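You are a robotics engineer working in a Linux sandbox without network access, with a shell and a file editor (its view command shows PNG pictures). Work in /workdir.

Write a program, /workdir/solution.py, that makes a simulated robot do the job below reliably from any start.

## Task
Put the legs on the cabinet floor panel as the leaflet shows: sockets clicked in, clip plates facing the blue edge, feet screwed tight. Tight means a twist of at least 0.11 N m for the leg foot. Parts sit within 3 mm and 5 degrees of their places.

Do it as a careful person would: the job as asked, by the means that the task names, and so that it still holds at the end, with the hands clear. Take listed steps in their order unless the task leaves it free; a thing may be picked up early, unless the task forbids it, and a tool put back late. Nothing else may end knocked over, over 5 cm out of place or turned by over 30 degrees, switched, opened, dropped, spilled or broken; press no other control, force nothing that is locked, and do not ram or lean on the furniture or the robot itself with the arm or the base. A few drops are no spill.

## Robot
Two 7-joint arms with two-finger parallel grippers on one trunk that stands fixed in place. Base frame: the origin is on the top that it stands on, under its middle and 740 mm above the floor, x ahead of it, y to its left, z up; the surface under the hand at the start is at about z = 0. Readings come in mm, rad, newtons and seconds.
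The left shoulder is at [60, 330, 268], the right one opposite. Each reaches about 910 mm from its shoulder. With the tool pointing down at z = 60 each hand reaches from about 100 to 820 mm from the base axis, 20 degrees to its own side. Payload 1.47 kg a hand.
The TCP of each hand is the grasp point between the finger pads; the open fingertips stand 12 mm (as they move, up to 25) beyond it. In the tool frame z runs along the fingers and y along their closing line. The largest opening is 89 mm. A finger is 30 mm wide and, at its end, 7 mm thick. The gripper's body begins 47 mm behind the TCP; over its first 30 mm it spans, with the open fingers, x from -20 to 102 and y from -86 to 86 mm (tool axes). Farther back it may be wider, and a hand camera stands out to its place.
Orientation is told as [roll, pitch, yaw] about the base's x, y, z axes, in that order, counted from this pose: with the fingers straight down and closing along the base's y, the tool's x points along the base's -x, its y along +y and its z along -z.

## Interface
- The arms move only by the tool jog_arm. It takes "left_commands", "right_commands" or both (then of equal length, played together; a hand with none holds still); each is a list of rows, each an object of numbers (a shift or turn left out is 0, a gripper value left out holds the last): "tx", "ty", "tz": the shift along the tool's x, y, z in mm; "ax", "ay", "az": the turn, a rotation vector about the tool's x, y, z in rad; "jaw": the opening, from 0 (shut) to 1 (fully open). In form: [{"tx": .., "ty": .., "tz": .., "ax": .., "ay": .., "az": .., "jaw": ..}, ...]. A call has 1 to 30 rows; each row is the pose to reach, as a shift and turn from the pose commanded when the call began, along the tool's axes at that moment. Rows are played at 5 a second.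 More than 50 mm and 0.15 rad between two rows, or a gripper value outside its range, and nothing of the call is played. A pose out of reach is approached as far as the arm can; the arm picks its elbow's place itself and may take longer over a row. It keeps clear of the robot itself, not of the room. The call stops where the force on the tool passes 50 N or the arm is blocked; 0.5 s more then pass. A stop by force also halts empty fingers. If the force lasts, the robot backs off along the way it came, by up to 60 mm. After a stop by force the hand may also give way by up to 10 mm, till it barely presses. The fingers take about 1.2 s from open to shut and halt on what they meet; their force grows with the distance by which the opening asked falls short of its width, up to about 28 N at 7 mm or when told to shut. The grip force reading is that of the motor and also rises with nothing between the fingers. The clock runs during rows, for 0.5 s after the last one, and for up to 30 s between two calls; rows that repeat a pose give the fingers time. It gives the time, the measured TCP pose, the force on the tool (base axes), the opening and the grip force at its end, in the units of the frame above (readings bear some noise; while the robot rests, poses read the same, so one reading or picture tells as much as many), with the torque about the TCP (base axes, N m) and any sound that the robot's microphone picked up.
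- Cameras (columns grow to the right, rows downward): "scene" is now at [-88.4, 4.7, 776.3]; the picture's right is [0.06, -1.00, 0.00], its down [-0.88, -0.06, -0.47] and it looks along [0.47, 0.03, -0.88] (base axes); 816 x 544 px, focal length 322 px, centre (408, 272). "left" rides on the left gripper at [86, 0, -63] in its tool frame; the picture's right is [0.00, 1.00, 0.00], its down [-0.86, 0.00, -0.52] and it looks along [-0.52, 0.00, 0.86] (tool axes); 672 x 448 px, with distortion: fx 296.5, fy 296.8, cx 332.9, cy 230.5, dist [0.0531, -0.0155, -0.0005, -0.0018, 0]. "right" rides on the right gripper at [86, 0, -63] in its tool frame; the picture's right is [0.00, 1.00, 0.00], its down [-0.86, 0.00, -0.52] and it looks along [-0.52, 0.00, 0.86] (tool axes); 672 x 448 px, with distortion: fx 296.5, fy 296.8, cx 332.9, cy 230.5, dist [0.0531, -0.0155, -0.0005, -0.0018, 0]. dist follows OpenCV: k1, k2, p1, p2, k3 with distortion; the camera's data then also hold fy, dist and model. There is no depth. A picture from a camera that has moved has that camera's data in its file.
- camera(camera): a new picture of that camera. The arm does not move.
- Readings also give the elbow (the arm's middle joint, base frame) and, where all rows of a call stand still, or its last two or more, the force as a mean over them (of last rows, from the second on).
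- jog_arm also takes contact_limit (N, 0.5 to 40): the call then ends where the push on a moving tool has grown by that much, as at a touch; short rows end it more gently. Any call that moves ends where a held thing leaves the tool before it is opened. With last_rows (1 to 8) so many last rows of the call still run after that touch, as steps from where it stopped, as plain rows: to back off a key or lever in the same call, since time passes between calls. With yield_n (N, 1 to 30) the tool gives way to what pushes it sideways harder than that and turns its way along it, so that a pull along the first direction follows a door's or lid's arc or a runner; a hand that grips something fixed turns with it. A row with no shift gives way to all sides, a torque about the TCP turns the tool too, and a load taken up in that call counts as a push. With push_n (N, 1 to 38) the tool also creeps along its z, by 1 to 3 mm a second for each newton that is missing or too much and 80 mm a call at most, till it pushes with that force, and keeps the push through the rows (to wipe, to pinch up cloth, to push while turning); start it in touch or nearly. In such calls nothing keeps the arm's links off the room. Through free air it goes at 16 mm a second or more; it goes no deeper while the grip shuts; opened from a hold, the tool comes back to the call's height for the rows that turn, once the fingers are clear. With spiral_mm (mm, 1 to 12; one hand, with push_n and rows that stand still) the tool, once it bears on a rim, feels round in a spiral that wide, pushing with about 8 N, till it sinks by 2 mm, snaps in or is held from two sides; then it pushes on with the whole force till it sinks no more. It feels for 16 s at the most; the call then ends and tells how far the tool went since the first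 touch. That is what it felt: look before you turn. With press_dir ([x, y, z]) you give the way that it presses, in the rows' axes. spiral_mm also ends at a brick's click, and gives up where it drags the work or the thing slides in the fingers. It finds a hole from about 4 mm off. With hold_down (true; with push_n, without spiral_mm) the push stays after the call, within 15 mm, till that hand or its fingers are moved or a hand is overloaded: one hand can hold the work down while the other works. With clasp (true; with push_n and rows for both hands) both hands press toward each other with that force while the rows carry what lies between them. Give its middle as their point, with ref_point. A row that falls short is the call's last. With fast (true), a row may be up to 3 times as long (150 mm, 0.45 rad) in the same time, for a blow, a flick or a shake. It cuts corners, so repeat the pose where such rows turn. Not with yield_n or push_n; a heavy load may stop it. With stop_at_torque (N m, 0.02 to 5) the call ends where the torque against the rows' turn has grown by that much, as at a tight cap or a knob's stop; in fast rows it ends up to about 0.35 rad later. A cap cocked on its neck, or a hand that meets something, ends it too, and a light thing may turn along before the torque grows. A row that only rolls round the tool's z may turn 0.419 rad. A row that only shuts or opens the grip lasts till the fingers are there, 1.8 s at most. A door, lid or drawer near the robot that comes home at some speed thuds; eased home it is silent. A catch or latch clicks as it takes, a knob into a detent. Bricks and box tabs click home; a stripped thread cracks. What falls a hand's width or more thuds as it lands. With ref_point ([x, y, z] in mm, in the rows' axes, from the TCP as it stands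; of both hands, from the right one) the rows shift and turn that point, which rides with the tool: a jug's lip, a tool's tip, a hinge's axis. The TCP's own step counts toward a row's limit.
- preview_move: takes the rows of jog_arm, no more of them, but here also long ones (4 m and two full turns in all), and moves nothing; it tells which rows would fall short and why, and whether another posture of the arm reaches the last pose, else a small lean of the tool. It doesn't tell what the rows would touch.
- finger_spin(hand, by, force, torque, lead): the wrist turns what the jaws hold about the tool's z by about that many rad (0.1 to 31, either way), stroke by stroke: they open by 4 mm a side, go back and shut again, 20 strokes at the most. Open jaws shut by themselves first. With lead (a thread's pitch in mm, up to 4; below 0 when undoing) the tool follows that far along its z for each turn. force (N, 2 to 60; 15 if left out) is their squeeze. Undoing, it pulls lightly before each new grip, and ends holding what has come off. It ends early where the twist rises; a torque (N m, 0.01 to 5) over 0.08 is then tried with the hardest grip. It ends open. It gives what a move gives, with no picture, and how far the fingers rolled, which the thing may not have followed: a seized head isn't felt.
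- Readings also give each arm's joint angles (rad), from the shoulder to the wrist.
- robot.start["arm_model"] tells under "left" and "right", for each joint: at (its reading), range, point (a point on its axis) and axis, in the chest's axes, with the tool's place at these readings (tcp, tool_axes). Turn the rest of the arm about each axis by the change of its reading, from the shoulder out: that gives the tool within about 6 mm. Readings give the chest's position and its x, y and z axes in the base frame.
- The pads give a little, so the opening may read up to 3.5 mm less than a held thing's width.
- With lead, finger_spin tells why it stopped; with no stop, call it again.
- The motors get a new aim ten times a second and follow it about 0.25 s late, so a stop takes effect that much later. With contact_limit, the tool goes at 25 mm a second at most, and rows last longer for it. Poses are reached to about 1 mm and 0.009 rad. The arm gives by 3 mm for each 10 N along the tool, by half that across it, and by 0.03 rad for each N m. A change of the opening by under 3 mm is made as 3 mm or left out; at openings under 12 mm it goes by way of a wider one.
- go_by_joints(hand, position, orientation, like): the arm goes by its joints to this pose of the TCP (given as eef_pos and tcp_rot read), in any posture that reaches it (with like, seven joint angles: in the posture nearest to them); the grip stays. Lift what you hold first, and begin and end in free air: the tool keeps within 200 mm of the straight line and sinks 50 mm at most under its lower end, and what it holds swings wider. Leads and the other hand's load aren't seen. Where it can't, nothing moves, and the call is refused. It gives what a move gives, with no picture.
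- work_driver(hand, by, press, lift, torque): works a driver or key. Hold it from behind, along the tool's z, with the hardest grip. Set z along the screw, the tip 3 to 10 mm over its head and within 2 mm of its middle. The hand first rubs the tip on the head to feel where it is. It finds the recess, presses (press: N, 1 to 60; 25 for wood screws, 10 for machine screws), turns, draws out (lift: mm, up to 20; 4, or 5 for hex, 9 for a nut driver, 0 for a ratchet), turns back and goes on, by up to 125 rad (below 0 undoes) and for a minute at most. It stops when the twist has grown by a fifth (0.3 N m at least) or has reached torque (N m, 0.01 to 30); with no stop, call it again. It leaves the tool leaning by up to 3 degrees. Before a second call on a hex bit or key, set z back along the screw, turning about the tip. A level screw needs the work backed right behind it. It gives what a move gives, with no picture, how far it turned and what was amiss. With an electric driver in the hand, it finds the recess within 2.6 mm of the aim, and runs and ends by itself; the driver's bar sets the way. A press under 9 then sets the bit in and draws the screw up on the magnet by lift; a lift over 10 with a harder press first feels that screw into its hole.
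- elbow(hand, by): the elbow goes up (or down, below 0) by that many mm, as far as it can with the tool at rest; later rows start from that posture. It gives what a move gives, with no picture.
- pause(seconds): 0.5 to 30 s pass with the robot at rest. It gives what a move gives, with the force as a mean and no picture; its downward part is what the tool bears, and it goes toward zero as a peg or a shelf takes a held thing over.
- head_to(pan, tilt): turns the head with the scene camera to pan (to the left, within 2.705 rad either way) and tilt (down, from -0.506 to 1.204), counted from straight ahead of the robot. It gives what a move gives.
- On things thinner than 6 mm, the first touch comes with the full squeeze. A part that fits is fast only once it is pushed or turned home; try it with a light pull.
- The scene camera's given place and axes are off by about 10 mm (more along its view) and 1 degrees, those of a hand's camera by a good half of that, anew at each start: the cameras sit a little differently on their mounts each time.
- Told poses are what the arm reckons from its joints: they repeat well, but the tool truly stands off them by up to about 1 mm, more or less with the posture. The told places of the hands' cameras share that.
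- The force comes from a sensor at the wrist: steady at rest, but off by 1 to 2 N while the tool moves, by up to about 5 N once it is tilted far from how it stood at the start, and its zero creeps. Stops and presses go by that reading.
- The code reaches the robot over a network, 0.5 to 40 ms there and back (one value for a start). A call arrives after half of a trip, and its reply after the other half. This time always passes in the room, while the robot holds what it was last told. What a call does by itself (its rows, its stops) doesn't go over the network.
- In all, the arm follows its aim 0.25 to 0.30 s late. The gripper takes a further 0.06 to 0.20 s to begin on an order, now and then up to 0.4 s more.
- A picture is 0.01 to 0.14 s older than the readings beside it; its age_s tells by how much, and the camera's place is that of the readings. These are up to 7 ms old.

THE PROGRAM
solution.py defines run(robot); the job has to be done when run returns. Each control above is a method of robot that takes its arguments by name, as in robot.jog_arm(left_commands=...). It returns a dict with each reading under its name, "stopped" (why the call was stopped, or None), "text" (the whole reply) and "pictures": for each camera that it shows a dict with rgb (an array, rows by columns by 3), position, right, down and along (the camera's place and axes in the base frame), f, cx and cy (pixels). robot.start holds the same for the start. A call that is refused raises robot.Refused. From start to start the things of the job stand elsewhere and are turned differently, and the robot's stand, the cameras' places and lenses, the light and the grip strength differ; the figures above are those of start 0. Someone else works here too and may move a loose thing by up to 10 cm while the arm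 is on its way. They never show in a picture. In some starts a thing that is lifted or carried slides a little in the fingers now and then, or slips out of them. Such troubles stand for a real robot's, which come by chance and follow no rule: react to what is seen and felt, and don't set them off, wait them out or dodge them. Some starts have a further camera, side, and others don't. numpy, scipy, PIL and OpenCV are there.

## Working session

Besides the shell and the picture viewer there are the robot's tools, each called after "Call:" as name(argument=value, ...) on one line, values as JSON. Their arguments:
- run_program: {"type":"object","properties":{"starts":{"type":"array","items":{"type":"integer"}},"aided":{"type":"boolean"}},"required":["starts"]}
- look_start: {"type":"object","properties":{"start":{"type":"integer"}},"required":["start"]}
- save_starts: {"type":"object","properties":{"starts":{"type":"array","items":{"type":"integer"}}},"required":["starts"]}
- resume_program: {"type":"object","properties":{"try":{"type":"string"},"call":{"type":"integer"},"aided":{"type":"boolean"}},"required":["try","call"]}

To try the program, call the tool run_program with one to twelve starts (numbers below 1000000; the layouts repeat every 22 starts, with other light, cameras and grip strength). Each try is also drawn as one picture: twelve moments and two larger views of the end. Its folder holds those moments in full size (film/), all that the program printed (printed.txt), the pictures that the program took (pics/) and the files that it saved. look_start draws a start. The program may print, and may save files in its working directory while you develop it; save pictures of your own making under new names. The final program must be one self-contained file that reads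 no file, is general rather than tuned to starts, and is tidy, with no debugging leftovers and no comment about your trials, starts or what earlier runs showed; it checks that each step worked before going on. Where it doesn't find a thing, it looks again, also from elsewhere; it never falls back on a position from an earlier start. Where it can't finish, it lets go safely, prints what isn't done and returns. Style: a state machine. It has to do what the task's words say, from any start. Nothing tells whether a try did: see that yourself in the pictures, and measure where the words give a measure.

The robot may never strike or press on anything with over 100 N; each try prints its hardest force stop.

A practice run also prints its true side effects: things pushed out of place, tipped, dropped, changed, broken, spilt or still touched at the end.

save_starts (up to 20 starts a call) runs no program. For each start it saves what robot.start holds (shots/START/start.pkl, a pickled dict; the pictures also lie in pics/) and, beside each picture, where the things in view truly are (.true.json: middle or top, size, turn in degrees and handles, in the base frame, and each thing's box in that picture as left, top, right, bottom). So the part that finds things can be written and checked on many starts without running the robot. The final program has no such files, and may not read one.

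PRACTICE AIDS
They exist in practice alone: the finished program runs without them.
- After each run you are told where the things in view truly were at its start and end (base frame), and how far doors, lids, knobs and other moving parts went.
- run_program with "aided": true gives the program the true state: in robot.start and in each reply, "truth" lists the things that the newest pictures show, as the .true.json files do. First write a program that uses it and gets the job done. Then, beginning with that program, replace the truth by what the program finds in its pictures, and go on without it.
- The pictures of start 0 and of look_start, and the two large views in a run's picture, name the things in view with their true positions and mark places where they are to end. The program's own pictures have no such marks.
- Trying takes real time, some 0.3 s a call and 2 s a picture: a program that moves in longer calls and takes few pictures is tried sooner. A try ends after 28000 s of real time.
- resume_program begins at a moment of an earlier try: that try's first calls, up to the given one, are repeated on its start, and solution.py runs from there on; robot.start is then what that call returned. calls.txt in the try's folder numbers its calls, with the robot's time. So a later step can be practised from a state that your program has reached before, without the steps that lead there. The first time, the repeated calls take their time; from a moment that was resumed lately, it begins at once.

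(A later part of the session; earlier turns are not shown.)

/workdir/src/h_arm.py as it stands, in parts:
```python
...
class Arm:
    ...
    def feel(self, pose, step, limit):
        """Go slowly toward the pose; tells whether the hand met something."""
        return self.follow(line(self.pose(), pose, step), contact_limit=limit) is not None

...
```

```bash
cd /workdir/runs/023_start0; f(){ sed -n "$1p" debug.txt | sed "s/'press_dir.*\]}/}/; s/contact_limit/cl/; s/stopped in row/STOP/" | cut -c1-190; }; f 211,212; f 514,579; f 677,712; f 767,819
```

```text
== choose cpu12
  loose [('f', 162.0, 392.0, 1.0), ('f', 452.0, 576.0, 0.8), ('l', 295.0, 475.0, 1.0), ('l', 419.0, 347.0, 0.9), ('c', 548.0, 403.0, 0.8), ('l', 450.0, -148.0, 1.0), ('f', 234.0, -412.0, 0.9
== pick cpu24 right clip [391.5, -293.8, 0.0] hole 1 lean 0 room 17 op 62
   354 t517 r jog_ 1  [445.3, -70.3, 191.1] [0.0, 0.1, -47.9] F[-0.1, 0.5, 0.3] T[-0.1, -0.02, 0.0] op61.6 q[0.0, 0.0, 0.6, 2.1, -0.0, 1.0, -1.7]  
   355 t521 r jog_ 16  [392.0, -294.5, 137.2] [0.0, -0.2, -126.0] F[0.0, 0.6, 0.3] T[-0.12, 0.01, -0.01] op61.6 q[-0.3, -0.4, 0.4, 2.6, 0.2, 0.8, -1.0]  
   356 look
   357 t523 r jog_ 3  [391.5, -293.5, 50.2] [0.0, 0.0, -126.1] F[-0.2, 0.2, 0.5] T[-0.04, -0.03, -0.01] op61.6 q[-0.4, -0.1, 0.5, 2.7, 0.1, 0.5, -0.9]  
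   358 look
   359 t524 r jog_ 3  [390.6, -294.9, 135.6] [0.1, 0.1, -126.6] F[-0.1, 0.6, -0.2] T[-0.1, -0.01, 0.01] op61.6 q[-0.3, -0.4, 0.4, 2.7, 0.2, 0.8, -1.0]  
== choose cpu24
  loose [('f', 163.0, 392.0, 1.0), ('f', 452.0, 576.0, 0.8), ('c', 549.0, 402.0, 0.9), ('f', 236.0, -417.0, 1.0), ('f', 502.0, -388.0, 0.9)]
   360 t525 r jog_ 1  [391.5, -294.9, 135.9] [0.1, 0.0, -126.6] F[-0.1, 0.4, -0.1] T[-0.09, -0.02, 0.0] op88.4 q[-0.3, -0.4, 0.4, 2.7, 0.2, 0.8, -1.0]  
   361 t529 r jog_ 18  [293.2, -464.5, 319.6] [0.0, -0.1, 150.0] F[-0.2, 0.4, 0.2] T[-0.08, -0.03, -0.02] op88.4 q[-0.8, -0.7, 0.2, 2.4, 0.1, 1.5, -0.2]  
   362 t530 r go_b   [293.8, -465.4, 350.1] [0.0, -0.1, 150.0] F[-0.1, 0.6, -0.1] T[-0.1, -0.03, 0.0] op88.4 q[-0.5, -0.7, -0.0, 2.3, -0.0, 1.6, 0.0]  
== pick cpu24 left clip [549.1, 402.0, 0.0] hole 0 lean 0 room 17 op 62
   363 t532 l jog_ 1  [293.4, 464.8, 349.6] [-0.2, -0.2, -150.1] F[0.4, -0.4, 0.0] T[0.06, 0.06, 0.0] op62.4 q[-0.5, -0.7, -0.0, 2.3, -0.0, 1.6, 0.0]  
   364 t536 l jog_ 15  [549.3, 402.6, 135.9] [0.1, -0.1, -131.8] F[0.4, -0.1, 0.2] T[0.01, 0.07, 0.0] op62.4 q[-0.4, 0.2, 0.2, 2.1, -0.1, 0.9, 0.7]  
   365 look
   366 t537 l jog_ 3  [548.3, 402.7, 50.7] [-0.2, 0.2, -132.4] F[0.6, -0.6, 0.5] T[0.09, 0.09, 0.02] op62.4 q[-0.3, 0.4, 0.2, 2.1, -0.1, 0.6, 0.8]  
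   367 look
   368 t538 l jog_ 2  [546.7, 402.9, 50.2] [0.2, -0.1, -132.3] F[0.7, -0.5, 0.2] T[0.08, 0.11, 0.02] op62.4 q[-0.4, 0.4, 0.2, 2.2, -0.1, 0.6, 0.8]  
   369 t539 l jog_ 2  [548.4, 403.0, 50.4] [-0.1, 0.2, -132.4] F[0.8, -0.3, 0.0] T[0.05, 0.11, 0.01] op62.4 q[-0.3, 0.4, 0.2, 2.1, -0.1, 0.6, 0.8]  
   370 t540 l jog_ 2  [548.2, 403.0, 50.3] [-0.1, 0.2, -132.3] F[0.8, -0.4, 0.3] T[0.06, 0.12, 0.01] op62.4 q[-0.3, 0.4, 0.2, 2.1, -0.1, 0.6, 0.8]  
   371 t541 l jog_ 4 {'cl': 6} [547.1, 402.0, 35.9] [0.2, -0.1, -132.4] F[0.9, -0.8, 0.2] T[0.12, 0.12, 0.01] op62.4 q[-0.3, 0.4, 0.2, 2.2, -0.1, 0.6, 0.8]  
   372 t543 l jog_ 1  [547.2, 402.1, 36.0] [0.2, -0.1, -132.4] F[1.0, -0.8, 0.5] T[0.12, 0.13, 0.01] op46.8 q[-0.3, 0.4, 0.2, 2.2, -0.1, 0.6, 0.8]  
   373 t545 l jog_ 5  [548.1, 402.9, 136.4] [0.0, -0.4, -132.3] F[0.9, -0.5, 0.3] T[0.07, 0.13, 0.01] op46.8 q[-0.4, 0.2, 0.2, 2.1, -0.0, 0.9, 0.7]  
   374 look
  fit clip s0.71 sp0.5 in tool [0.77, 0.62, 36.83] ax[-0.2, 0.2] yaw-16.4 moved [-0.3, -0.6, -0.8] [-0.0, -0.1, 0.3]
  fit clip s0.72 sp3 in tool [0.6, 0.74, 37.17] ax[-0.2, 0.2] yaw-16.5 moved [-0.2, -0.1, -0.3] [-0.0, -0.0, 0.1]
== aim cpu24
   375 t549 l jog_ 18  [450.8, 287.1, 227.7] [-1.2, -1.1, 131.5] F[0.7, -0.6, -0.5] T[0.1, 0.11, 0.01] op46.8 q[-0.2, -0.3, 0.3, 2.3, 0.1, 1.1, -0.8]  
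   376 t553 l jog_ 18  [313.2, 216.9, 228.8] [0.6, -0.6, 16.2] F[0.9, -0.5, 0.3] T[0.06, 0.13, 0.01] op46.4 q[0.3, -0.7, 0.1, 2.6, 0.1, 1.2, -2.5]  
   377 t555 l jog_ 6  [275.2, 208.5, 217.4] [0.2, -0.3, -16.4] F[1.0, -0.5, -0.1] T[0.07, 0.15, 0.02] op46.4 q[0.5, -0.8, -0.0, 2.7, -0.0, 1.2, -2.9]  
   378 look
  fit clip s0.33 sp0.5 in tool [0.36, 0.62, 37.02] ax[0.0, 0.2] yaw-15.0 moved [-0.4, 0.1, -0.2] [0.1, 0.2, -1.3]
  fit clip s0.57 sp3 in tool [-0.9, 0.84, 36.92] ax[3.9, 0.2] yaw-15.5 moved [-1.3, 0.1, 0.1] [1.0, 3.8, 0.4]
  panel [0.0, 0.54, 0.53] -0.01
  fit leg s0.00 sp0.4 in tool [1.61, 0.84, 190.86] ax[-0.3, 0.2] yaw-106.0 moved [0.0, 0.0, 0.0] [0.0, 0.0, 0.0]
== insert cpu25
   379 t556 l jog_ 4  [276.6, 208.3, 175.7] [-0.1, 3.9, -15.2] F[1.0, -0.6, 0.0] T[0.08, 0.15, 0.01] op46.4 q[0.6, -0.7, -0.1, 2.8, -0.0, 1.1, -2.9]  
   380 t558 l jog_ 2  [276.5, 209.3, 175.6] [0.4, 4.1, -15.7] F[0.9, -0.4, -0.2] T[0.07, 0.15, 0.01] op46.4 q[0.6, -0.7, -0.1, 2.8, -0.1, 1.1, -2.9]  
   381 t558 l jog_ 2  [276.5, 208.1, 175.7] [0.4, 4.1, -15.2] F[0.9, -0.5, 0.1] T[0.08, 0.13, 0.01] op46.4 q[0.6, -0.7, -0.1, 2.8, -0.1, 1.1, -2.9]  
   382 t561 l jog_ 10 {'cl': 3} [275.8, 208.6, 148.0] [0.1, 3.6, -15.8] F[1.0, -0.3, 0.1] T[0.04, 0.16, 0.02] op46.4 q[0.6, -0.7, -0.1, 2.8, -0.1, 1.0, -2.9]  
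   383 t562 l jog_ 2  [276.7, 208.6, 147.7] [0.0, 4.1, -15.3] F[1.3, -0.4, -0.2] T[0.05, 0.18, 0.01] op46.4 q[0.6, -0.7, -0.1, 2.8, -0.1, 1.0, -2.9]  
   384 t563 l jog_ 2  [275.8, 208.6, 147.8] [0.1, 3.6, -15.2] F[1.0, -0.5, 0.2] T[0.08, 0.14, 0.01] op46.4 q[0.6, -0.7, -0.1, 2.8, -0.1, 1.0, -2.9]  
   385 t564 l jog_ 2  [277.1, 208.7, 146.7] [0.4, 4.2, -15.7] F[0.8, -0.2, -0.2] T[0.03, 0.11, 0.02] op46.4 q[0.6, -0.6, -0.1, 2.8, -0.1, 1.0, -2.9]  
   386 t566 l jog_ 11 {'cl': 2.5} [275.7, 209.3, 139.7] [0.6, 3.7, -15.2] F[1.3, -0.5, 0.6] T[0.07, 0.13, 0.01] op46.4 q[0.6, -0.6, -0.1, 2.9, -0.1, 1.0, -2.8] STOP 10 (left hand): the force
   387 t568 l jog_ 3  [276.6, 208.8, 138.8] [0.6, 3.6, -15.2] F[1.5, -0.6, 2.9] T[0.08, 0.12, 0.01] op46.4 q[0.6, -0.6, -0.1, 2.9, -0.1, 1.0, -2.8]  
   388 t568 l jog_ 1  [276.2, 209.1, 143.8] [0.6, 3.7, -15.2] F[1.2, -0.3, 0.0] T[0.06, 0.17, 0.02] op46.4 q[0.6, -0.6, -0.1, 2.8, -0.1, 1.0, -2.8]  
   389 t569 l jog_ 2  [276.3, 209.4, 148.1] [0.0, 4.0, -15.7] F[0.7, -0.6, -0.1] T[0.09, 0.09, 0.0] op46.4 q[0.6, -0.7, -0.1, 2.8, -0.1, 1.0, -2.9]  
   390 t570 l jog_ 2  [274.9, 209.3, 147.1] [0.0, 4.0, -15.2] F[0.9, -0.6, 0.1] T[0.08, 0.13, 0.0] op46.4 q[0.6, -0.7, -0.1, 2.8, -0.1, 1.0, -2.9]  
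   391 t571 l jog_ 2  [276.0, 209.2, 148.2] [0.1, 3.5, -15.7] F[1.0, -0.5, 0.1] T[0.07, 0.14, 0.0] op46.4 q[0.6, -0.7, -0.1, 2.8, -0.1, 1.0, -2.9]  
   392 t574 l jog_ 12 {'cl': 2.5} [277.1, 209.4, 138.9] [0.4, 4.2, -15.2] F[1.3, -1.1, 1.0] T[0.09, 0.08, 0.02] op46.4 q[0.6, -0.6, -0.1, 2.8, -0.1, 1.0, -2.9] STOP 12 (left hand): the force
   393 t575 l jog_ 3  [277.1, 209.6, 138.7] [0.3, 3.8, -15.2] F[2.1, -2.2, 3.7] T[0.0, 0.06, 0.01] op46.4 q[0.6, -0.6, -0.1, 2.9, -0.1, 1.0, -2.9]  
   394 t576 l jog_ 1  [276.2, 209.8, 143.2] [0.5, 4.2, -15.2] F[0.7, -0.7, 0.4] T[0.1, 0.1, 0.01] op46.4 q[0.6, -0.6, -0.1, 2.8, -0.1, 1.0, -2.9]  
   395 t577 l jog_ 2  [277.1, 208.9, 147.7] [0.0, 4.0, -15.8] F[1.3, -0.4, 0.0] T[0.05, 0.19, 0.02] op46.4 q[0.6, -0.7, -0.1, 2.8, -0.1, 1.0, -2.9]  
   396 t578 l jog_ 2  [276.9, 210.1, 147.3] [0.1, 3.6, -15.2] F[1.0, -1.0, 0.2] T[0.14, 0.14, 0.01] op46.4 q[0.6, -0.7, -0.1, 2.8, -0.1, 1.0, -2.9]  
   397 t579 l jog_ 2  [276.1, 208.7, 147.5] [0.5, 4.2, -15.2] F[1.0, -0.4, 0.5] T[0.05, 0.14, 0.02] op46.4 q[0.6, -0.6, -0.1, 2.8, -0.1, 1.0, -2.8]  
   398 t582 l jog_ 12 {'cl': 2.5} [277.1, 208.8, 138.6] [0.2, 3.6, -15.8] F[0.9, -0.5, 0.1] T[0.09, 0.12, 0.0] op46.4 q[0.6, -0.6, -0.1, 2.9, -0.1, 1.0, -2.9] STOP 12 (left hand): the force 
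   399 t583 l jog_ 3  [277.1, 208.9, 136.5] [0.2, 3.6, -15.8] F[1.0, -0.4, 0.2] T[0.06, 0.11, 0.0] op46.4 q[0.6, -0.6, -0.1, 2.9, -0.1, 1.0, -2.9]  
== let_go cpu25
   400 t584 l jog_ 1  [277.1, 208.9, 136.5] [0.2, 3.6, -15.8] F[1.0, -0.3, 0.4] T[0.04, 0.14, 0.01] op54.8 q[0.6, -0.6, -0.1, 2.9, -0.1, 1.0, -2.9]  
== check cpu25
   401 t585 l jog_ 1  [277.0, 208.9, 166.6] [0.1, 3.4, -15.7] F[1.6, -0.4, 0.4] T[0.05, 0.22, 0.0] op54.8 q[0.6, -0.7, -0.1, 2.8, -0.1, 1.1, -2.9]  
   402 t586 l jog_ 2  [276.6, 208.5, 226.1] [0.2, 3.5, -15.8] F[1.2, -0.6, 0.5] T[0.09, 0.19, 0.0] op54.8 q[0.6, -0.8, -0.1, 2.7, -0.1, 1.3, -2.8]  
   403 look
  panel [0.0, 0.61, 0.81] -0.01
  fit clip s0.00 sp0.4 in tool [-9.37, 0.7, 179.8] ax[3.3, 0.2] yaw1.8 moved [-0.4, -0.0, 1.8] [0.0, -0.2, -17.5]
== insert cpu31
   473 t685 l jog_ 5  [275.4, 210.2, 178.5] [-0.1, 0.0, 120.1] F[0.8, -0.3, 0.2] T[0.05, 0.11, 0.02] op52.8 q[0.5, -0.8, 0.0, 2.8, 0.0, 1.1, -0.6]  
   474 t686 l jog_ 2  [275.5, 210.0, 178.3] [-0.1, 0.0, 120.1] F[0.8, -0.2, 0.3] T[0.03, 0.11, 0.02] op52.8 q[0.5, -0.8, 0.0, 2.8, 0.0, 1.1, -0.6]  
   475 t687 l jog_ 2  [274.4, 209.5, 179.1] [-0.3, -0.5, 120.1] F[1.0, -0.4, 0.5] T[0.07, 0.15, 0.02] op52.8 q[0.5, -0.8, 0.1, 2.8, 0.0, 1.1, -0.6]  
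   476 t690 l jog_ 12 {'cl': 4} [275.3, 209.9, 167.5] [-0.3, -0.5, 120.1] F[0.5, -0.8, 0.2] T[0.12, 0.07, 0.02] op52.8 q[0.5, -0.8, 0.1, 2.8, 0.0, 1.1, -0.6]  
   477 t693 l jog_ 17 {'cl': 4} [275.3, 210.3, 157.7] [-0.1, -0.1, 120.1] F[0.5, -0.6, 1.1] T[0.1, 0.12, 0.02] op52.8 q[0.5, -0.8, 0.0, 2.9, 0.0, 1.0, -0.6] STOP 11 (left hand): the force on
== screw cpu31
   478 t696 l jog_ 9 {'stop_at_torque': 0.3} [275.5, 209.6, 157.6] [0.0, -0.3, 60.2] F[-0.5, 0.6, 0.8] T[0.24, 0.29, 0.03] op52.8 q[0.7, -0.8, -0.2, 2.9, -0.1, 1.0, -1.5]  
   479 t697 l jog_ 1  [276.1, 209.7, 157.7] [0.0, -0.3, 60.2] F[0.9, -0.9, 0.2] T[0.12, 0.12, 0.02] op64.4 q[0.7, -0.8, -0.2, 2.9, -0.1, 1.0, -1.5]  
   480 t701 l jog_ 18  [274.6, 209.7, 157.2] [-0.1, -0.1, -172.5] F[0.8, -1.0, 0.6] T[0.14, 0.1, 0.01] op64.4 q[0.2, -0.8, 0.3, 2.9, 0.2, 1.0, 0.4]  
   481 t704 l jog_ 12  [274.2, 209.4, 157.6] [0.1, -0.3, -82.3] F[0.8, -0.7, 0.6] T[0.1, 0.12, 0.02] op64.4 q[-0.1, -0.9, 0.6, 2.8, 0.5, 1.1, 1.8]  
   482 t705 l jog_ 2  [275.6, 208.4, 157.6] [-0.4, -0.2, -82.4] F[0.8, -0.5, 0.7] T[0.07, 0.11, 0.01] op64.4 q[-0.1, -0.9, 0.6, 2.8, 0.5, 1.1, 1.8]  
   483 t706 l jog_ 2  [274.3, 209.5, 157.4] [0.1, -0.3, -82.4] F[0.9, -0.4, 0.4] T[0.05, 0.13, 0.01] op64.4 q[-0.1, -0.9, 0.6, 2.9, 0.5, 1.1, 1.8]  
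   484 t707 l jog_ 2  [274.8, 209.2, 157.7] [-0.4, 0.3, -82.4] F[0.9, -0.9, 0.9] T[0.13, 0.13, 0.01] op64.4 q[-0.1, -0.9, 0.6, 2.8, 0.5, 1.2, 1.8]  
   485 t709 l jog_ 1  [274.9, 209.2, 157.9] [-0.4, 0.3, -82.4] F[1.0, -0.9, 1.0] T[0.13, 0.14, 0.01] op53.6 q[-0.1, -0.9, 0.6, 2.8, 0.5, 1.2, 1.8]  
   486 t710 l jog_ 18 {'stop_at_torque': 0.3} [274.2, 209.2, 158.0] [-0.1, 0.2, -88.0] F[0.9, -0.9, 0.8] T[0.09, 0.18, 0.0] op53.6 q[-0.1, -0.9, 0.6, 2.8, 0.5, 1.1, 1.7] STOP 4 (left hand): 
   487 t711 l jog_ 1  [274.2, 209.2, 157.9] [-0.1, 0.2, -88.0] F[0.9, -1.0, 0.7] T[0.15, 0.14, 0.02] op64.4 q[-0.1, -0.9, 0.6, 2.8, 0.5, 1.1, 1.7]  
PRINT Setback: the foot did not get tight
== recover cpu31
   488 t712 l jog_ 1  [274.2, 209.2, 158.0] [-0.1, 0.2, -88.0] F[0.9, -0.9, 0.6] T[0.14, 0.14, 0.02] op64.4 q[-0.1, -0.9, 0.6, 2.8, 0.5, 1.1, 1.7]  
   489 t713 l jog_ 2  [274.3, 209.7, 218.5] [0.0, 0.2, -88.0] F[0.9, -0.8, 0.8] T[0.14, 0.13, 0.01] op64.4 q[-0.1, -0.9, 0.5, 2.7, 0.4, 1.3, 1.7]  
   490 look
== choose cpu31
  loose [('f', 163.0, 392.0, 1.0), ('f', 236.0, -417.0, 1.0), ('f', 502.0, -388.0, 0.9)]
   491 t715 l jog_ 1  [274.3, 209.7, 218.2] [-0.1, 0.2, -88.0] F[0.8, -0.7, 0.6] T[0.12, 0.11, 0.0] op88.8 q[-0.1, -0.9, 0.5, 2.7, 0.4, 1.3, 1.7]  
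   492 t718 l jog_ 13  [292.5, 465.3, 319.5] [0.1, 0.0, -149.9] F[0.7, -0.7, 0.9] T[0.1, 0.11, 0.02] op88.8 q[-0.2, -0.8, -0.3, 2.4, -0.2, 1.5, 0.2]  
   493 t719 l go_b   [293.8, 465.3, 349.9] [0.1, 0.0, -149.9] F[0.4, -0.9, 0.4] T[0.13, 0.06, 0.02] op88.8 q[-0.5, -0.7, -0.0, 2.3, -0.0, 1.6, 0.0]  
== pick cpu32 right foot [501.9, -387.9, 0.0] hole 1 lean 0 room 17 op 67
   494 t720 r jog_ 1  [293.6, -465.0, 349.8] [0.1, -0.2, 150.0] F[-0.1, 0.5, 0.3] T[-0.1, -0.02, -0.01] op66.4 q[-0.5, -0.7, -0.0, 2.3, -0.0, 1.6, 0.0]  
   495 t724 r jog_ 12  [502.5, -387.2, 143.3] [-0.2, 0.1, 170.2] F[0.1, 0.7, 0.4] T[-0.12, 0.01, -0.01] op66.4 q[-0.3, 0.0, 0.2, 2.3, -0.0, 0.8, 0.0]  
   496 look
   497 t725 r jog_ 3  [501.6, -389.7, 67.2] [0.3, 0.0, 169.6] F[0.1, 0.3, 0.8] T[-0.07, 0.01, -0.01] op66.4 q[-0.3, 0.2, 0.2, 2.3, -0.1, 0.6, 0.1]  
   498 look
   499 t726 r jog_ 3  [501.1, -388.7, 143.0] [-0.2, 0.0, 170.1] F[0.2, 0.5, 0.0] T[-0.1, 0.02, -0.01] op66.4 q[-0.3, 0.0, 0.2, 2.3, -0.0, 0.8, 0.0]  
== choose cpu32
  loose [('f', 163.0, 392.0, 1.0), ('f', 236.0, -417.0, 1.0)]
== screw cpu35
   537 t780 r jog_ 9 {'stop_at_torque': 0.3} [274.9, -70.2, 157.2] [0.0, 0.3, -170.0] F[0.1, -1.4, 0.9] T[-0.18, -0.05, 0.01] op53.2 q[0.1, -0.5, 0.8, 2.6, 0.4, 1.0, 0.4]  
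   538 t781 r jog_ 1  [274.8, -69.4, 157.3] [-0.3, 0.4, -170.0] F[0.2, 0.5, 0.5] T[-0.1, 0.02, -0.02] op65.6 q[0.1, -0.5, 0.8, 2.6, 0.4, 0.9, 0.4]  
   539 t786 r jog_ 18  [275.5, -70.6, 157.2] [0.2, 0.3, -42.5] F[0.4, 0.5, 0.5] T[-0.1, 0.06, -0.01] op65.6 q[0.5, -0.4, 0.4, 2.6, 0.2, 0.9, -1.7]  
   540 t788 r jog_ 12  [276.1, -69.6, 157.4] [-0.2, 0.3, 47.7] F[0.5, 0.4, 0.5] T[-0.07, 0.06, -0.01] op65.6 q[1.0, -0.3, -0.1, 2.6, -0.0, 0.9, -3.1]  
   541 t790 r jog_ 2  [276.8, -70.1, 156.6] [-0.1, 0.3, 47.6] F[0.0, 0.5, 0.4] T[-0.09, -0.01, -0.01] op65.6 q[1.0, -0.3, -0.1, 2.6, -0.0, 0.9, -3.1]  
   542 t790 r jog_ 2  [275.6, -70.3, 157.6] [-0.1, 0.3, 47.1] F[0.2, 0.4, 0.4] T[-0.07, 0.03, -0.01] op65.6 q[1.0, -0.4, -0.1, 2.6, -0.0, 0.9, -3.0]  
   543 t791 r jog_ 2  [276.6, -70.1, 157.5] [0.2, 0.0, 47.6] F[0.3, 0.5, 0.7] T[-0.08, 0.05, -0.01] op65.6 q[1.0, -0.4, -0.1, 2.6, -0.0, 0.9, -3.1]  
   544 t793 r jog_ 1  [276.5, -70.1, 157.7] [0.2, 0.0, 47.6] F[0.2, 0.4, 0.7] T[-0.08, 0.04, 0.0] op53.6 q[1.0, -0.4, -0.1, 2.6, -0.0, 0.9, -3.1]  
   545 t798 r jog_ 18 {'stop_at_torque': 0.3} [275.4, -70.7, 156.5] [-0.4, 0.0, -80.2] F[-0.1, 0.2, 3.7] T[-0.12, -0.03, 0.02] op53.6 q[0.6, -0.4, 0.2, 2.6, 0.1, 0.9, -1.0]  
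   546 t800 r jog_ 12 {'stop_at_torque': 0.3} [274.0, -69.8, 155.5] [-0.1, 0.3, -170.1] F[-0.8, 0.1, 4.5] T[-0.1, 0.12, 0.02] op53.6 q[0.4, -0.4, 0.5, 2.6, 0.2, 0.9, 0.5]  
   547 t802 r jog_ 1  [273.9, -69.9, 155.5] [-0.2, 0.3, -170.2] F[0.3, 0.4, 0.3] T[-0.07, 0.04, -0.02] op65.2 q[0.4, -0.4, 0.5, 2.6, 0.2, 0.9, 0.5]  
   548 t806 r jog_ 18  [276.9, -70.4, 154.3] [0.1, 0.2, -42.2] F[0.3, 0.8, 0.4] T[-0.13, 0.04, 0.0] op65.2 q[0.7, -0.4, 0.1, 2.6, 0.1, 0.9, -1.6]  
   549 t809 r jog_ 12  [276.3, -69.8, 155.2] [-0.2, 0.4, 47.8] F[0.1, 0.2, 0.4] T[-0.05, 0.0, -0.01] op65.2 q[1.0, -0.3, -0.1, 2.6, -0.0, 0.9, -3.1]  
   550 t810 r jog_ 2  [275.5, -70.2, 156.1] [0.2, 0.0, 47.2] F[0.2, 0.5, 0.4] T[-0.1, 0.03, -0.01] op65.2 q[1.0, -0.4, -0.1, 2.6, -0.0, 0.9, -3.1]  
   551 t811 r jog_ 2  [276.5, -69.8, 155.3] [-0.2, 0.4, 47.7] F[0.0, 0.6, 0.5] T[-0.11, 0.0, -0.01] op65.2 q[1.0, -0.3, -0.1, 2.6, -0.0, 0.9, -3.1]  
   552 t812 r jog_ 2  [276.6, -69.9, 155.4] [0.2, 0.0, 47.2] F[0.0, 0.5, 0.4] T[-0.1, 0.0, -0.01] op65.2 q[1.0, -0.3, -0.1, 2.6, -0.0, 0.9, -3.1]  
   553 t814 r jog_ 1  [275.9, -69.9, 155.4] [0.2, 0.1, 47.2] F[0.0, 0.5, 0.8] T[-0.11, 0.01, 0.0] op53.6 q[1.0, -0.4, -0.1, 2.6, -0.0, 0.9, -3.1]  
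   554 t818 r jog_ 18 {'stop_at_torque': 0.3} [275.1, -70.4, 154.3] [-0.1, 0.0, -79.8] F[-0.2, 0.2, 0.5] T[-0.09, 0.01, 0.01] op53.6 q[0.6, -0.4, 0.2, 2.6, 0.1, 0.9, -1.0]  
   555 t821 r jog_ 12 {'stop_at_torque': 0.3} [275.5, -70.2, 153.7] [-0.1, 0.1, -170.1] F[-2.5, 0.6, 1.1] T[-0.17, 0.24, 0.03] op53.6 q[0.4, -0.4, 0.5, 2.6, 0.2, 0.9, 0.5]  
   556 t822 r jog_ 1  [275.9, -70.1, 154.2] [-0.2, 0.1, -170.1] F[0.2, 0.6, 0.6] T[-0.12, 0.02, 0.0] op65.2 q[0.4, -0.4, 0.5, 2.6, 0.2, 0.9, 0.5]  
   557 t826 r jog_ 18  [275.9, -70.4, 153.6] [0.1, 0.0, -42.4] F[0.0, 0.7, 0.6] T[-0.12, 0.0, -0.02] op65.2 q[0.7, -0.4, 0.1, 2.6, 0.1, 0.9, -1.6]  
   558 t830 r jog_ 12  [275.9, -70.1, 153.4] [0.0, 0.3, 47.5] F[0.3, 0.6, 0.6] T[-0.09, 0.04, -0.01] op65.2 q[1.0, -0.3, -0.1, 2.6, -0.0, 0.9, -3.1]  
   559 t830 r jog_ 2  [275.9, -70.2, 153.3] [0.0, 0.3, 47.4] F[0.3, 0.6, 0.6] T[-0.1, 0.04, -0.01] op65.2 q[1.0, -0.3, -0.1, 2.6, -0.0, 0.9, -3.1]  
   560 t832 r jog_ 2  [275.8, -70.3, 154.4] [0.0, 0.3, 47.4] F[0.2, 0.7, 0.4] T[-0.12, 0.02, -0.01] op65.2 q[1.0, -0.3, -0.1, 2.6, -0.0, 0.9, -3.1]  
   561 t832 r jog_ 2  [276.8, -69.1, 153.2] [0.0, 0.3, 47.4] F[0.2, 0.4, 0.6] T[-0.08, 0.03, -0.01] op65.2 q[1.0, -0.3, -0.1, 2.6, -0.0, 0.9, -3.1]  
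   562 t834 r jog_ 1  [276.8, -69.1, 153.4] [-0.1, 0.3, 47.8] F[0.1, 0.4, 0.6] T[-0.07, 0.01, -0.01] op53.2 q[1.0, -0.3, -0.1, 2.6, -0.0, 0.9, -3.1]  
   563 t838 r jog_ 18 {'stop_at_torque': 0.3} [274.5, -71.8, 152.4] [0.0, 0.3, -80.2] F[0.2, -1.0, 0.5] T[-0.3, 0.08, 0.0] op53.2 q[0.6, -0.4, 0.2, 2.6, 0.1, 0.9, -1.0]  
   564 t842 r jog_ 12 {'stop_at_torque': 0.3} [275.3, -69.1, 151.9] [0.1, 0.2, -169.9] F[-1.2, 0.2, 0.1] T[-0.13, 0.2, 0.0] op53.2 q[0.4, -0.4, 0.5, 2.6, 0.2, 0.9, 0.5]  
   565 t843 r jog_ 1  [276.3, -68.8, 151.8] [-0.1, 0.2, -169.9] F[0.0, 0.5, 0.3] T[-0.09, 0.0, -0.01] op65.6 q[0.4, -0.4, 0.5, 2.6, 0.2, 0.9, 0.5]  
   566 t847 r jog_ 18  [275.6, -70.9, 152.1] [0.2, 0.4, -42.4] F[0.2, 0.6, 0.4] T[-0.11, 0.03, -0.01] op65.6 q[0.8, -0.4, 0.1, 2.6, 0.1, 0.9, -1.6]  
   567 t850 r jog_ 12  [275.8, -70.1, 151.9] [0.0, 0.2, 47.3] F[0.3, 0.6, 0.5] T[-0.11, 0.03, -0.02] op65.6 q[1.0, -0.3, -0.1, 2.6, -0.0, 0.9, -3.1]  
   568 t851 r jog_ 2  [275.8, -70.1, 151.8] [0.0, 0.2, 47.7] F[0.2, 0.6, 0.5] T[-0.1, 0.03, -0.02] op65.6 q[1.0, -0.3, -0.1, 2.6, -0.0, 0.9, -3.1]  
   569 t852 r jog_ 2  [276.6, -70.0, 152.7] [0.0, 0.2, 47.2] F[0.1, 0.4, 0.5] T[-0.08, 0.01, -0.01] op65.6 q[1.0, -0.3, -0.1, 2.6, -0.0, 0.9, -3.1]  
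   570 t853 r jog_ 2  [275.7, -70.1, 151.6] [0.0, 0.1, 47.7] F[0.2, 0.6, 0.4] T[-0.11, 0.03, -0.02] op65.6 q[1.0, -0.3, -0.1, 2.6, -0.0, 0.9, -3.1]  
   571 t855 r jog_ 1  [275.6, -70.1, 151.8] [0.0, 0.1, 47.7] F[-0.1, 0.6, 0.5] T[-0.11, 0.0, -0.02] op53.6 q[1.0, -0.3, -0.1, 2.6, -0.0, 0.9, -3.1]  
   572 t859 r jog_ 18 {'stop_at_torque': 0.3} [275.3, -70.4, 150.8] [-0.2, 0.1, -80.1] F[-1.4, 0.6, 0.4] T[-0.09, 0.17, 0.0] op53.6 q[0.6, -0.4, 0.2, 2.6, 0.1, 0.9, -1.0]  
   573 t862 r jog_ 12 {'stop_at_torque': 0.3} [275.3, -70.0, 149.7] [0.1, 0.3, -170.1] F[-2.3, 0.0, 1.2] T[-0.13, 0.15, 0.01] op53.6 q[0.4, -0.4, 0.5, 2.6, 0.2, 0.9, 0.5]  
   574 t864 r jog_ 1  [275.6, -70.0, 149.7] [0.1, 0.6, -170.1] F[0.0, 0.4, 0.3] T[-0.08, 0.0, -0.02] op65.2 q[0.4, -0.4, 0.5, 2.6, 0.2, 0.9, 0.5]  
   575 t868 r jog_ 18  [275.8, -70.3, 149.9] [0.0, 0.1, -42.1] F[0.0, 0.8, 0.6] T[-0.13, 0.01, -0.02] op65.2 q[0.8, -0.3, 0.1, 2.6, 0.1, 0.9, -1.6]  
   576 t871 r jog_ 12  [275.9, -69.9, 149.5] [0.0, 0.4, 47.2] F[0.1, 0.4, 0.4] T[-0.07, 0.02, -0.02] op65.2 q[1.0, -0.3, -0.1, 2.6, -0.0, 0.9, -3.1]  
   577 t872 r jog_ 2  [275.9, -70.1, 149.4] [0.4, 0.0, 47.6] F[0.0, 0.6, 0.4] T[-0.1, -0.01, -0.01] op65.2 q[1.0, -0.3, -0.1, 2.6, -0.0, 0.9, -3.1]  
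   578 t873 r jog_ 2  [276.0, -69.8, 150.5] [0.0, 0.4, 47.1] F[0.1, 0.4, 0.4] T[-0.08, 0.01, -0.01] op65.2 q[1.0, -0.3, -0.1, 2.6, -0.0, 0.9, -3.1]  
   579 t874 r jog_ 2  [276.7, -70.1, 149.5] [0.0, 0.4, 47.6] F[-0.1, 0.3, 0.7] T[-0.07, -0.02, -0.01] op65.2 q[1.0, -0.3, -0.1, 2.6, -0.0, 0.9, -3.1]  
   580 t875 r jog_ 1  [276.3, -70.1, 149.6] [-0.3, 0.1, 47.6] F[0.1, 0.6, 0.5] T[-0.09, -0.01, -0.02] op54.0 q[1.0, -0.3, -0.1, 2.6, -0.1, 0.9, -3.1]  
   581 t880 r jog_ 18 {'stop_at_torque': 0.3} [275.1, -70.7, 148.1] [-0.6, 0.1, -79.9] F[-2.6, 0.0, 0.7] T[-0.14, 0.34, 0.04] op53.6 q[0.6, -0.3, 0.2, 2.6, 0.1, 0.9, -1.0]  
   582 t881 r jog_ 12 {'stop_at_torque': 0.3} [274.7, -70.0, 148.3] [0.0, 0.3, -107.6] F[0.5, -0.2, 0.4] T[-0.11, -0.04, -0.01] op53.6 q[0.6, -0.4, 0.3, 2.6, 0.1, 0.9, -0.5] STOP 5 (right ha
   583 t883 r jog_ 1  [274.8, -70.0, 148.3] [-0.5, 0.1, -107.6] F[0.0, 0.5, 0.5] T[-0.09, 0.0, -0.01] op65.2 q[0.6, -0.4, 0.3, 2.6, 0.1, 0.9, -0.5]  
PRINT Setback: the foot did not get tight
== recover cpu35
   584 t883 r jog_ 1  [274.8, -70.0, 148.3] [-0.5, 0.1, -107.6] F[0.2, 0.4, 0.4] T[-0.07, 0.02, -0.01] op65.2 q[0.6, -0.4, 0.3, 2.6, 0.1, 0.9, -0.5]  
   585 t884 r jog_ 3  [273.9, -71.2, 208.1] [-0.3, 0.4, -107.6] F[0.1, 0.4, 0.4] T[-0.08, 0.02, -0.03] op65.2 q[0.6, -0.5, 0.3, 2.5, 0.1, 1.1, -0.5]  
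   586 look
```

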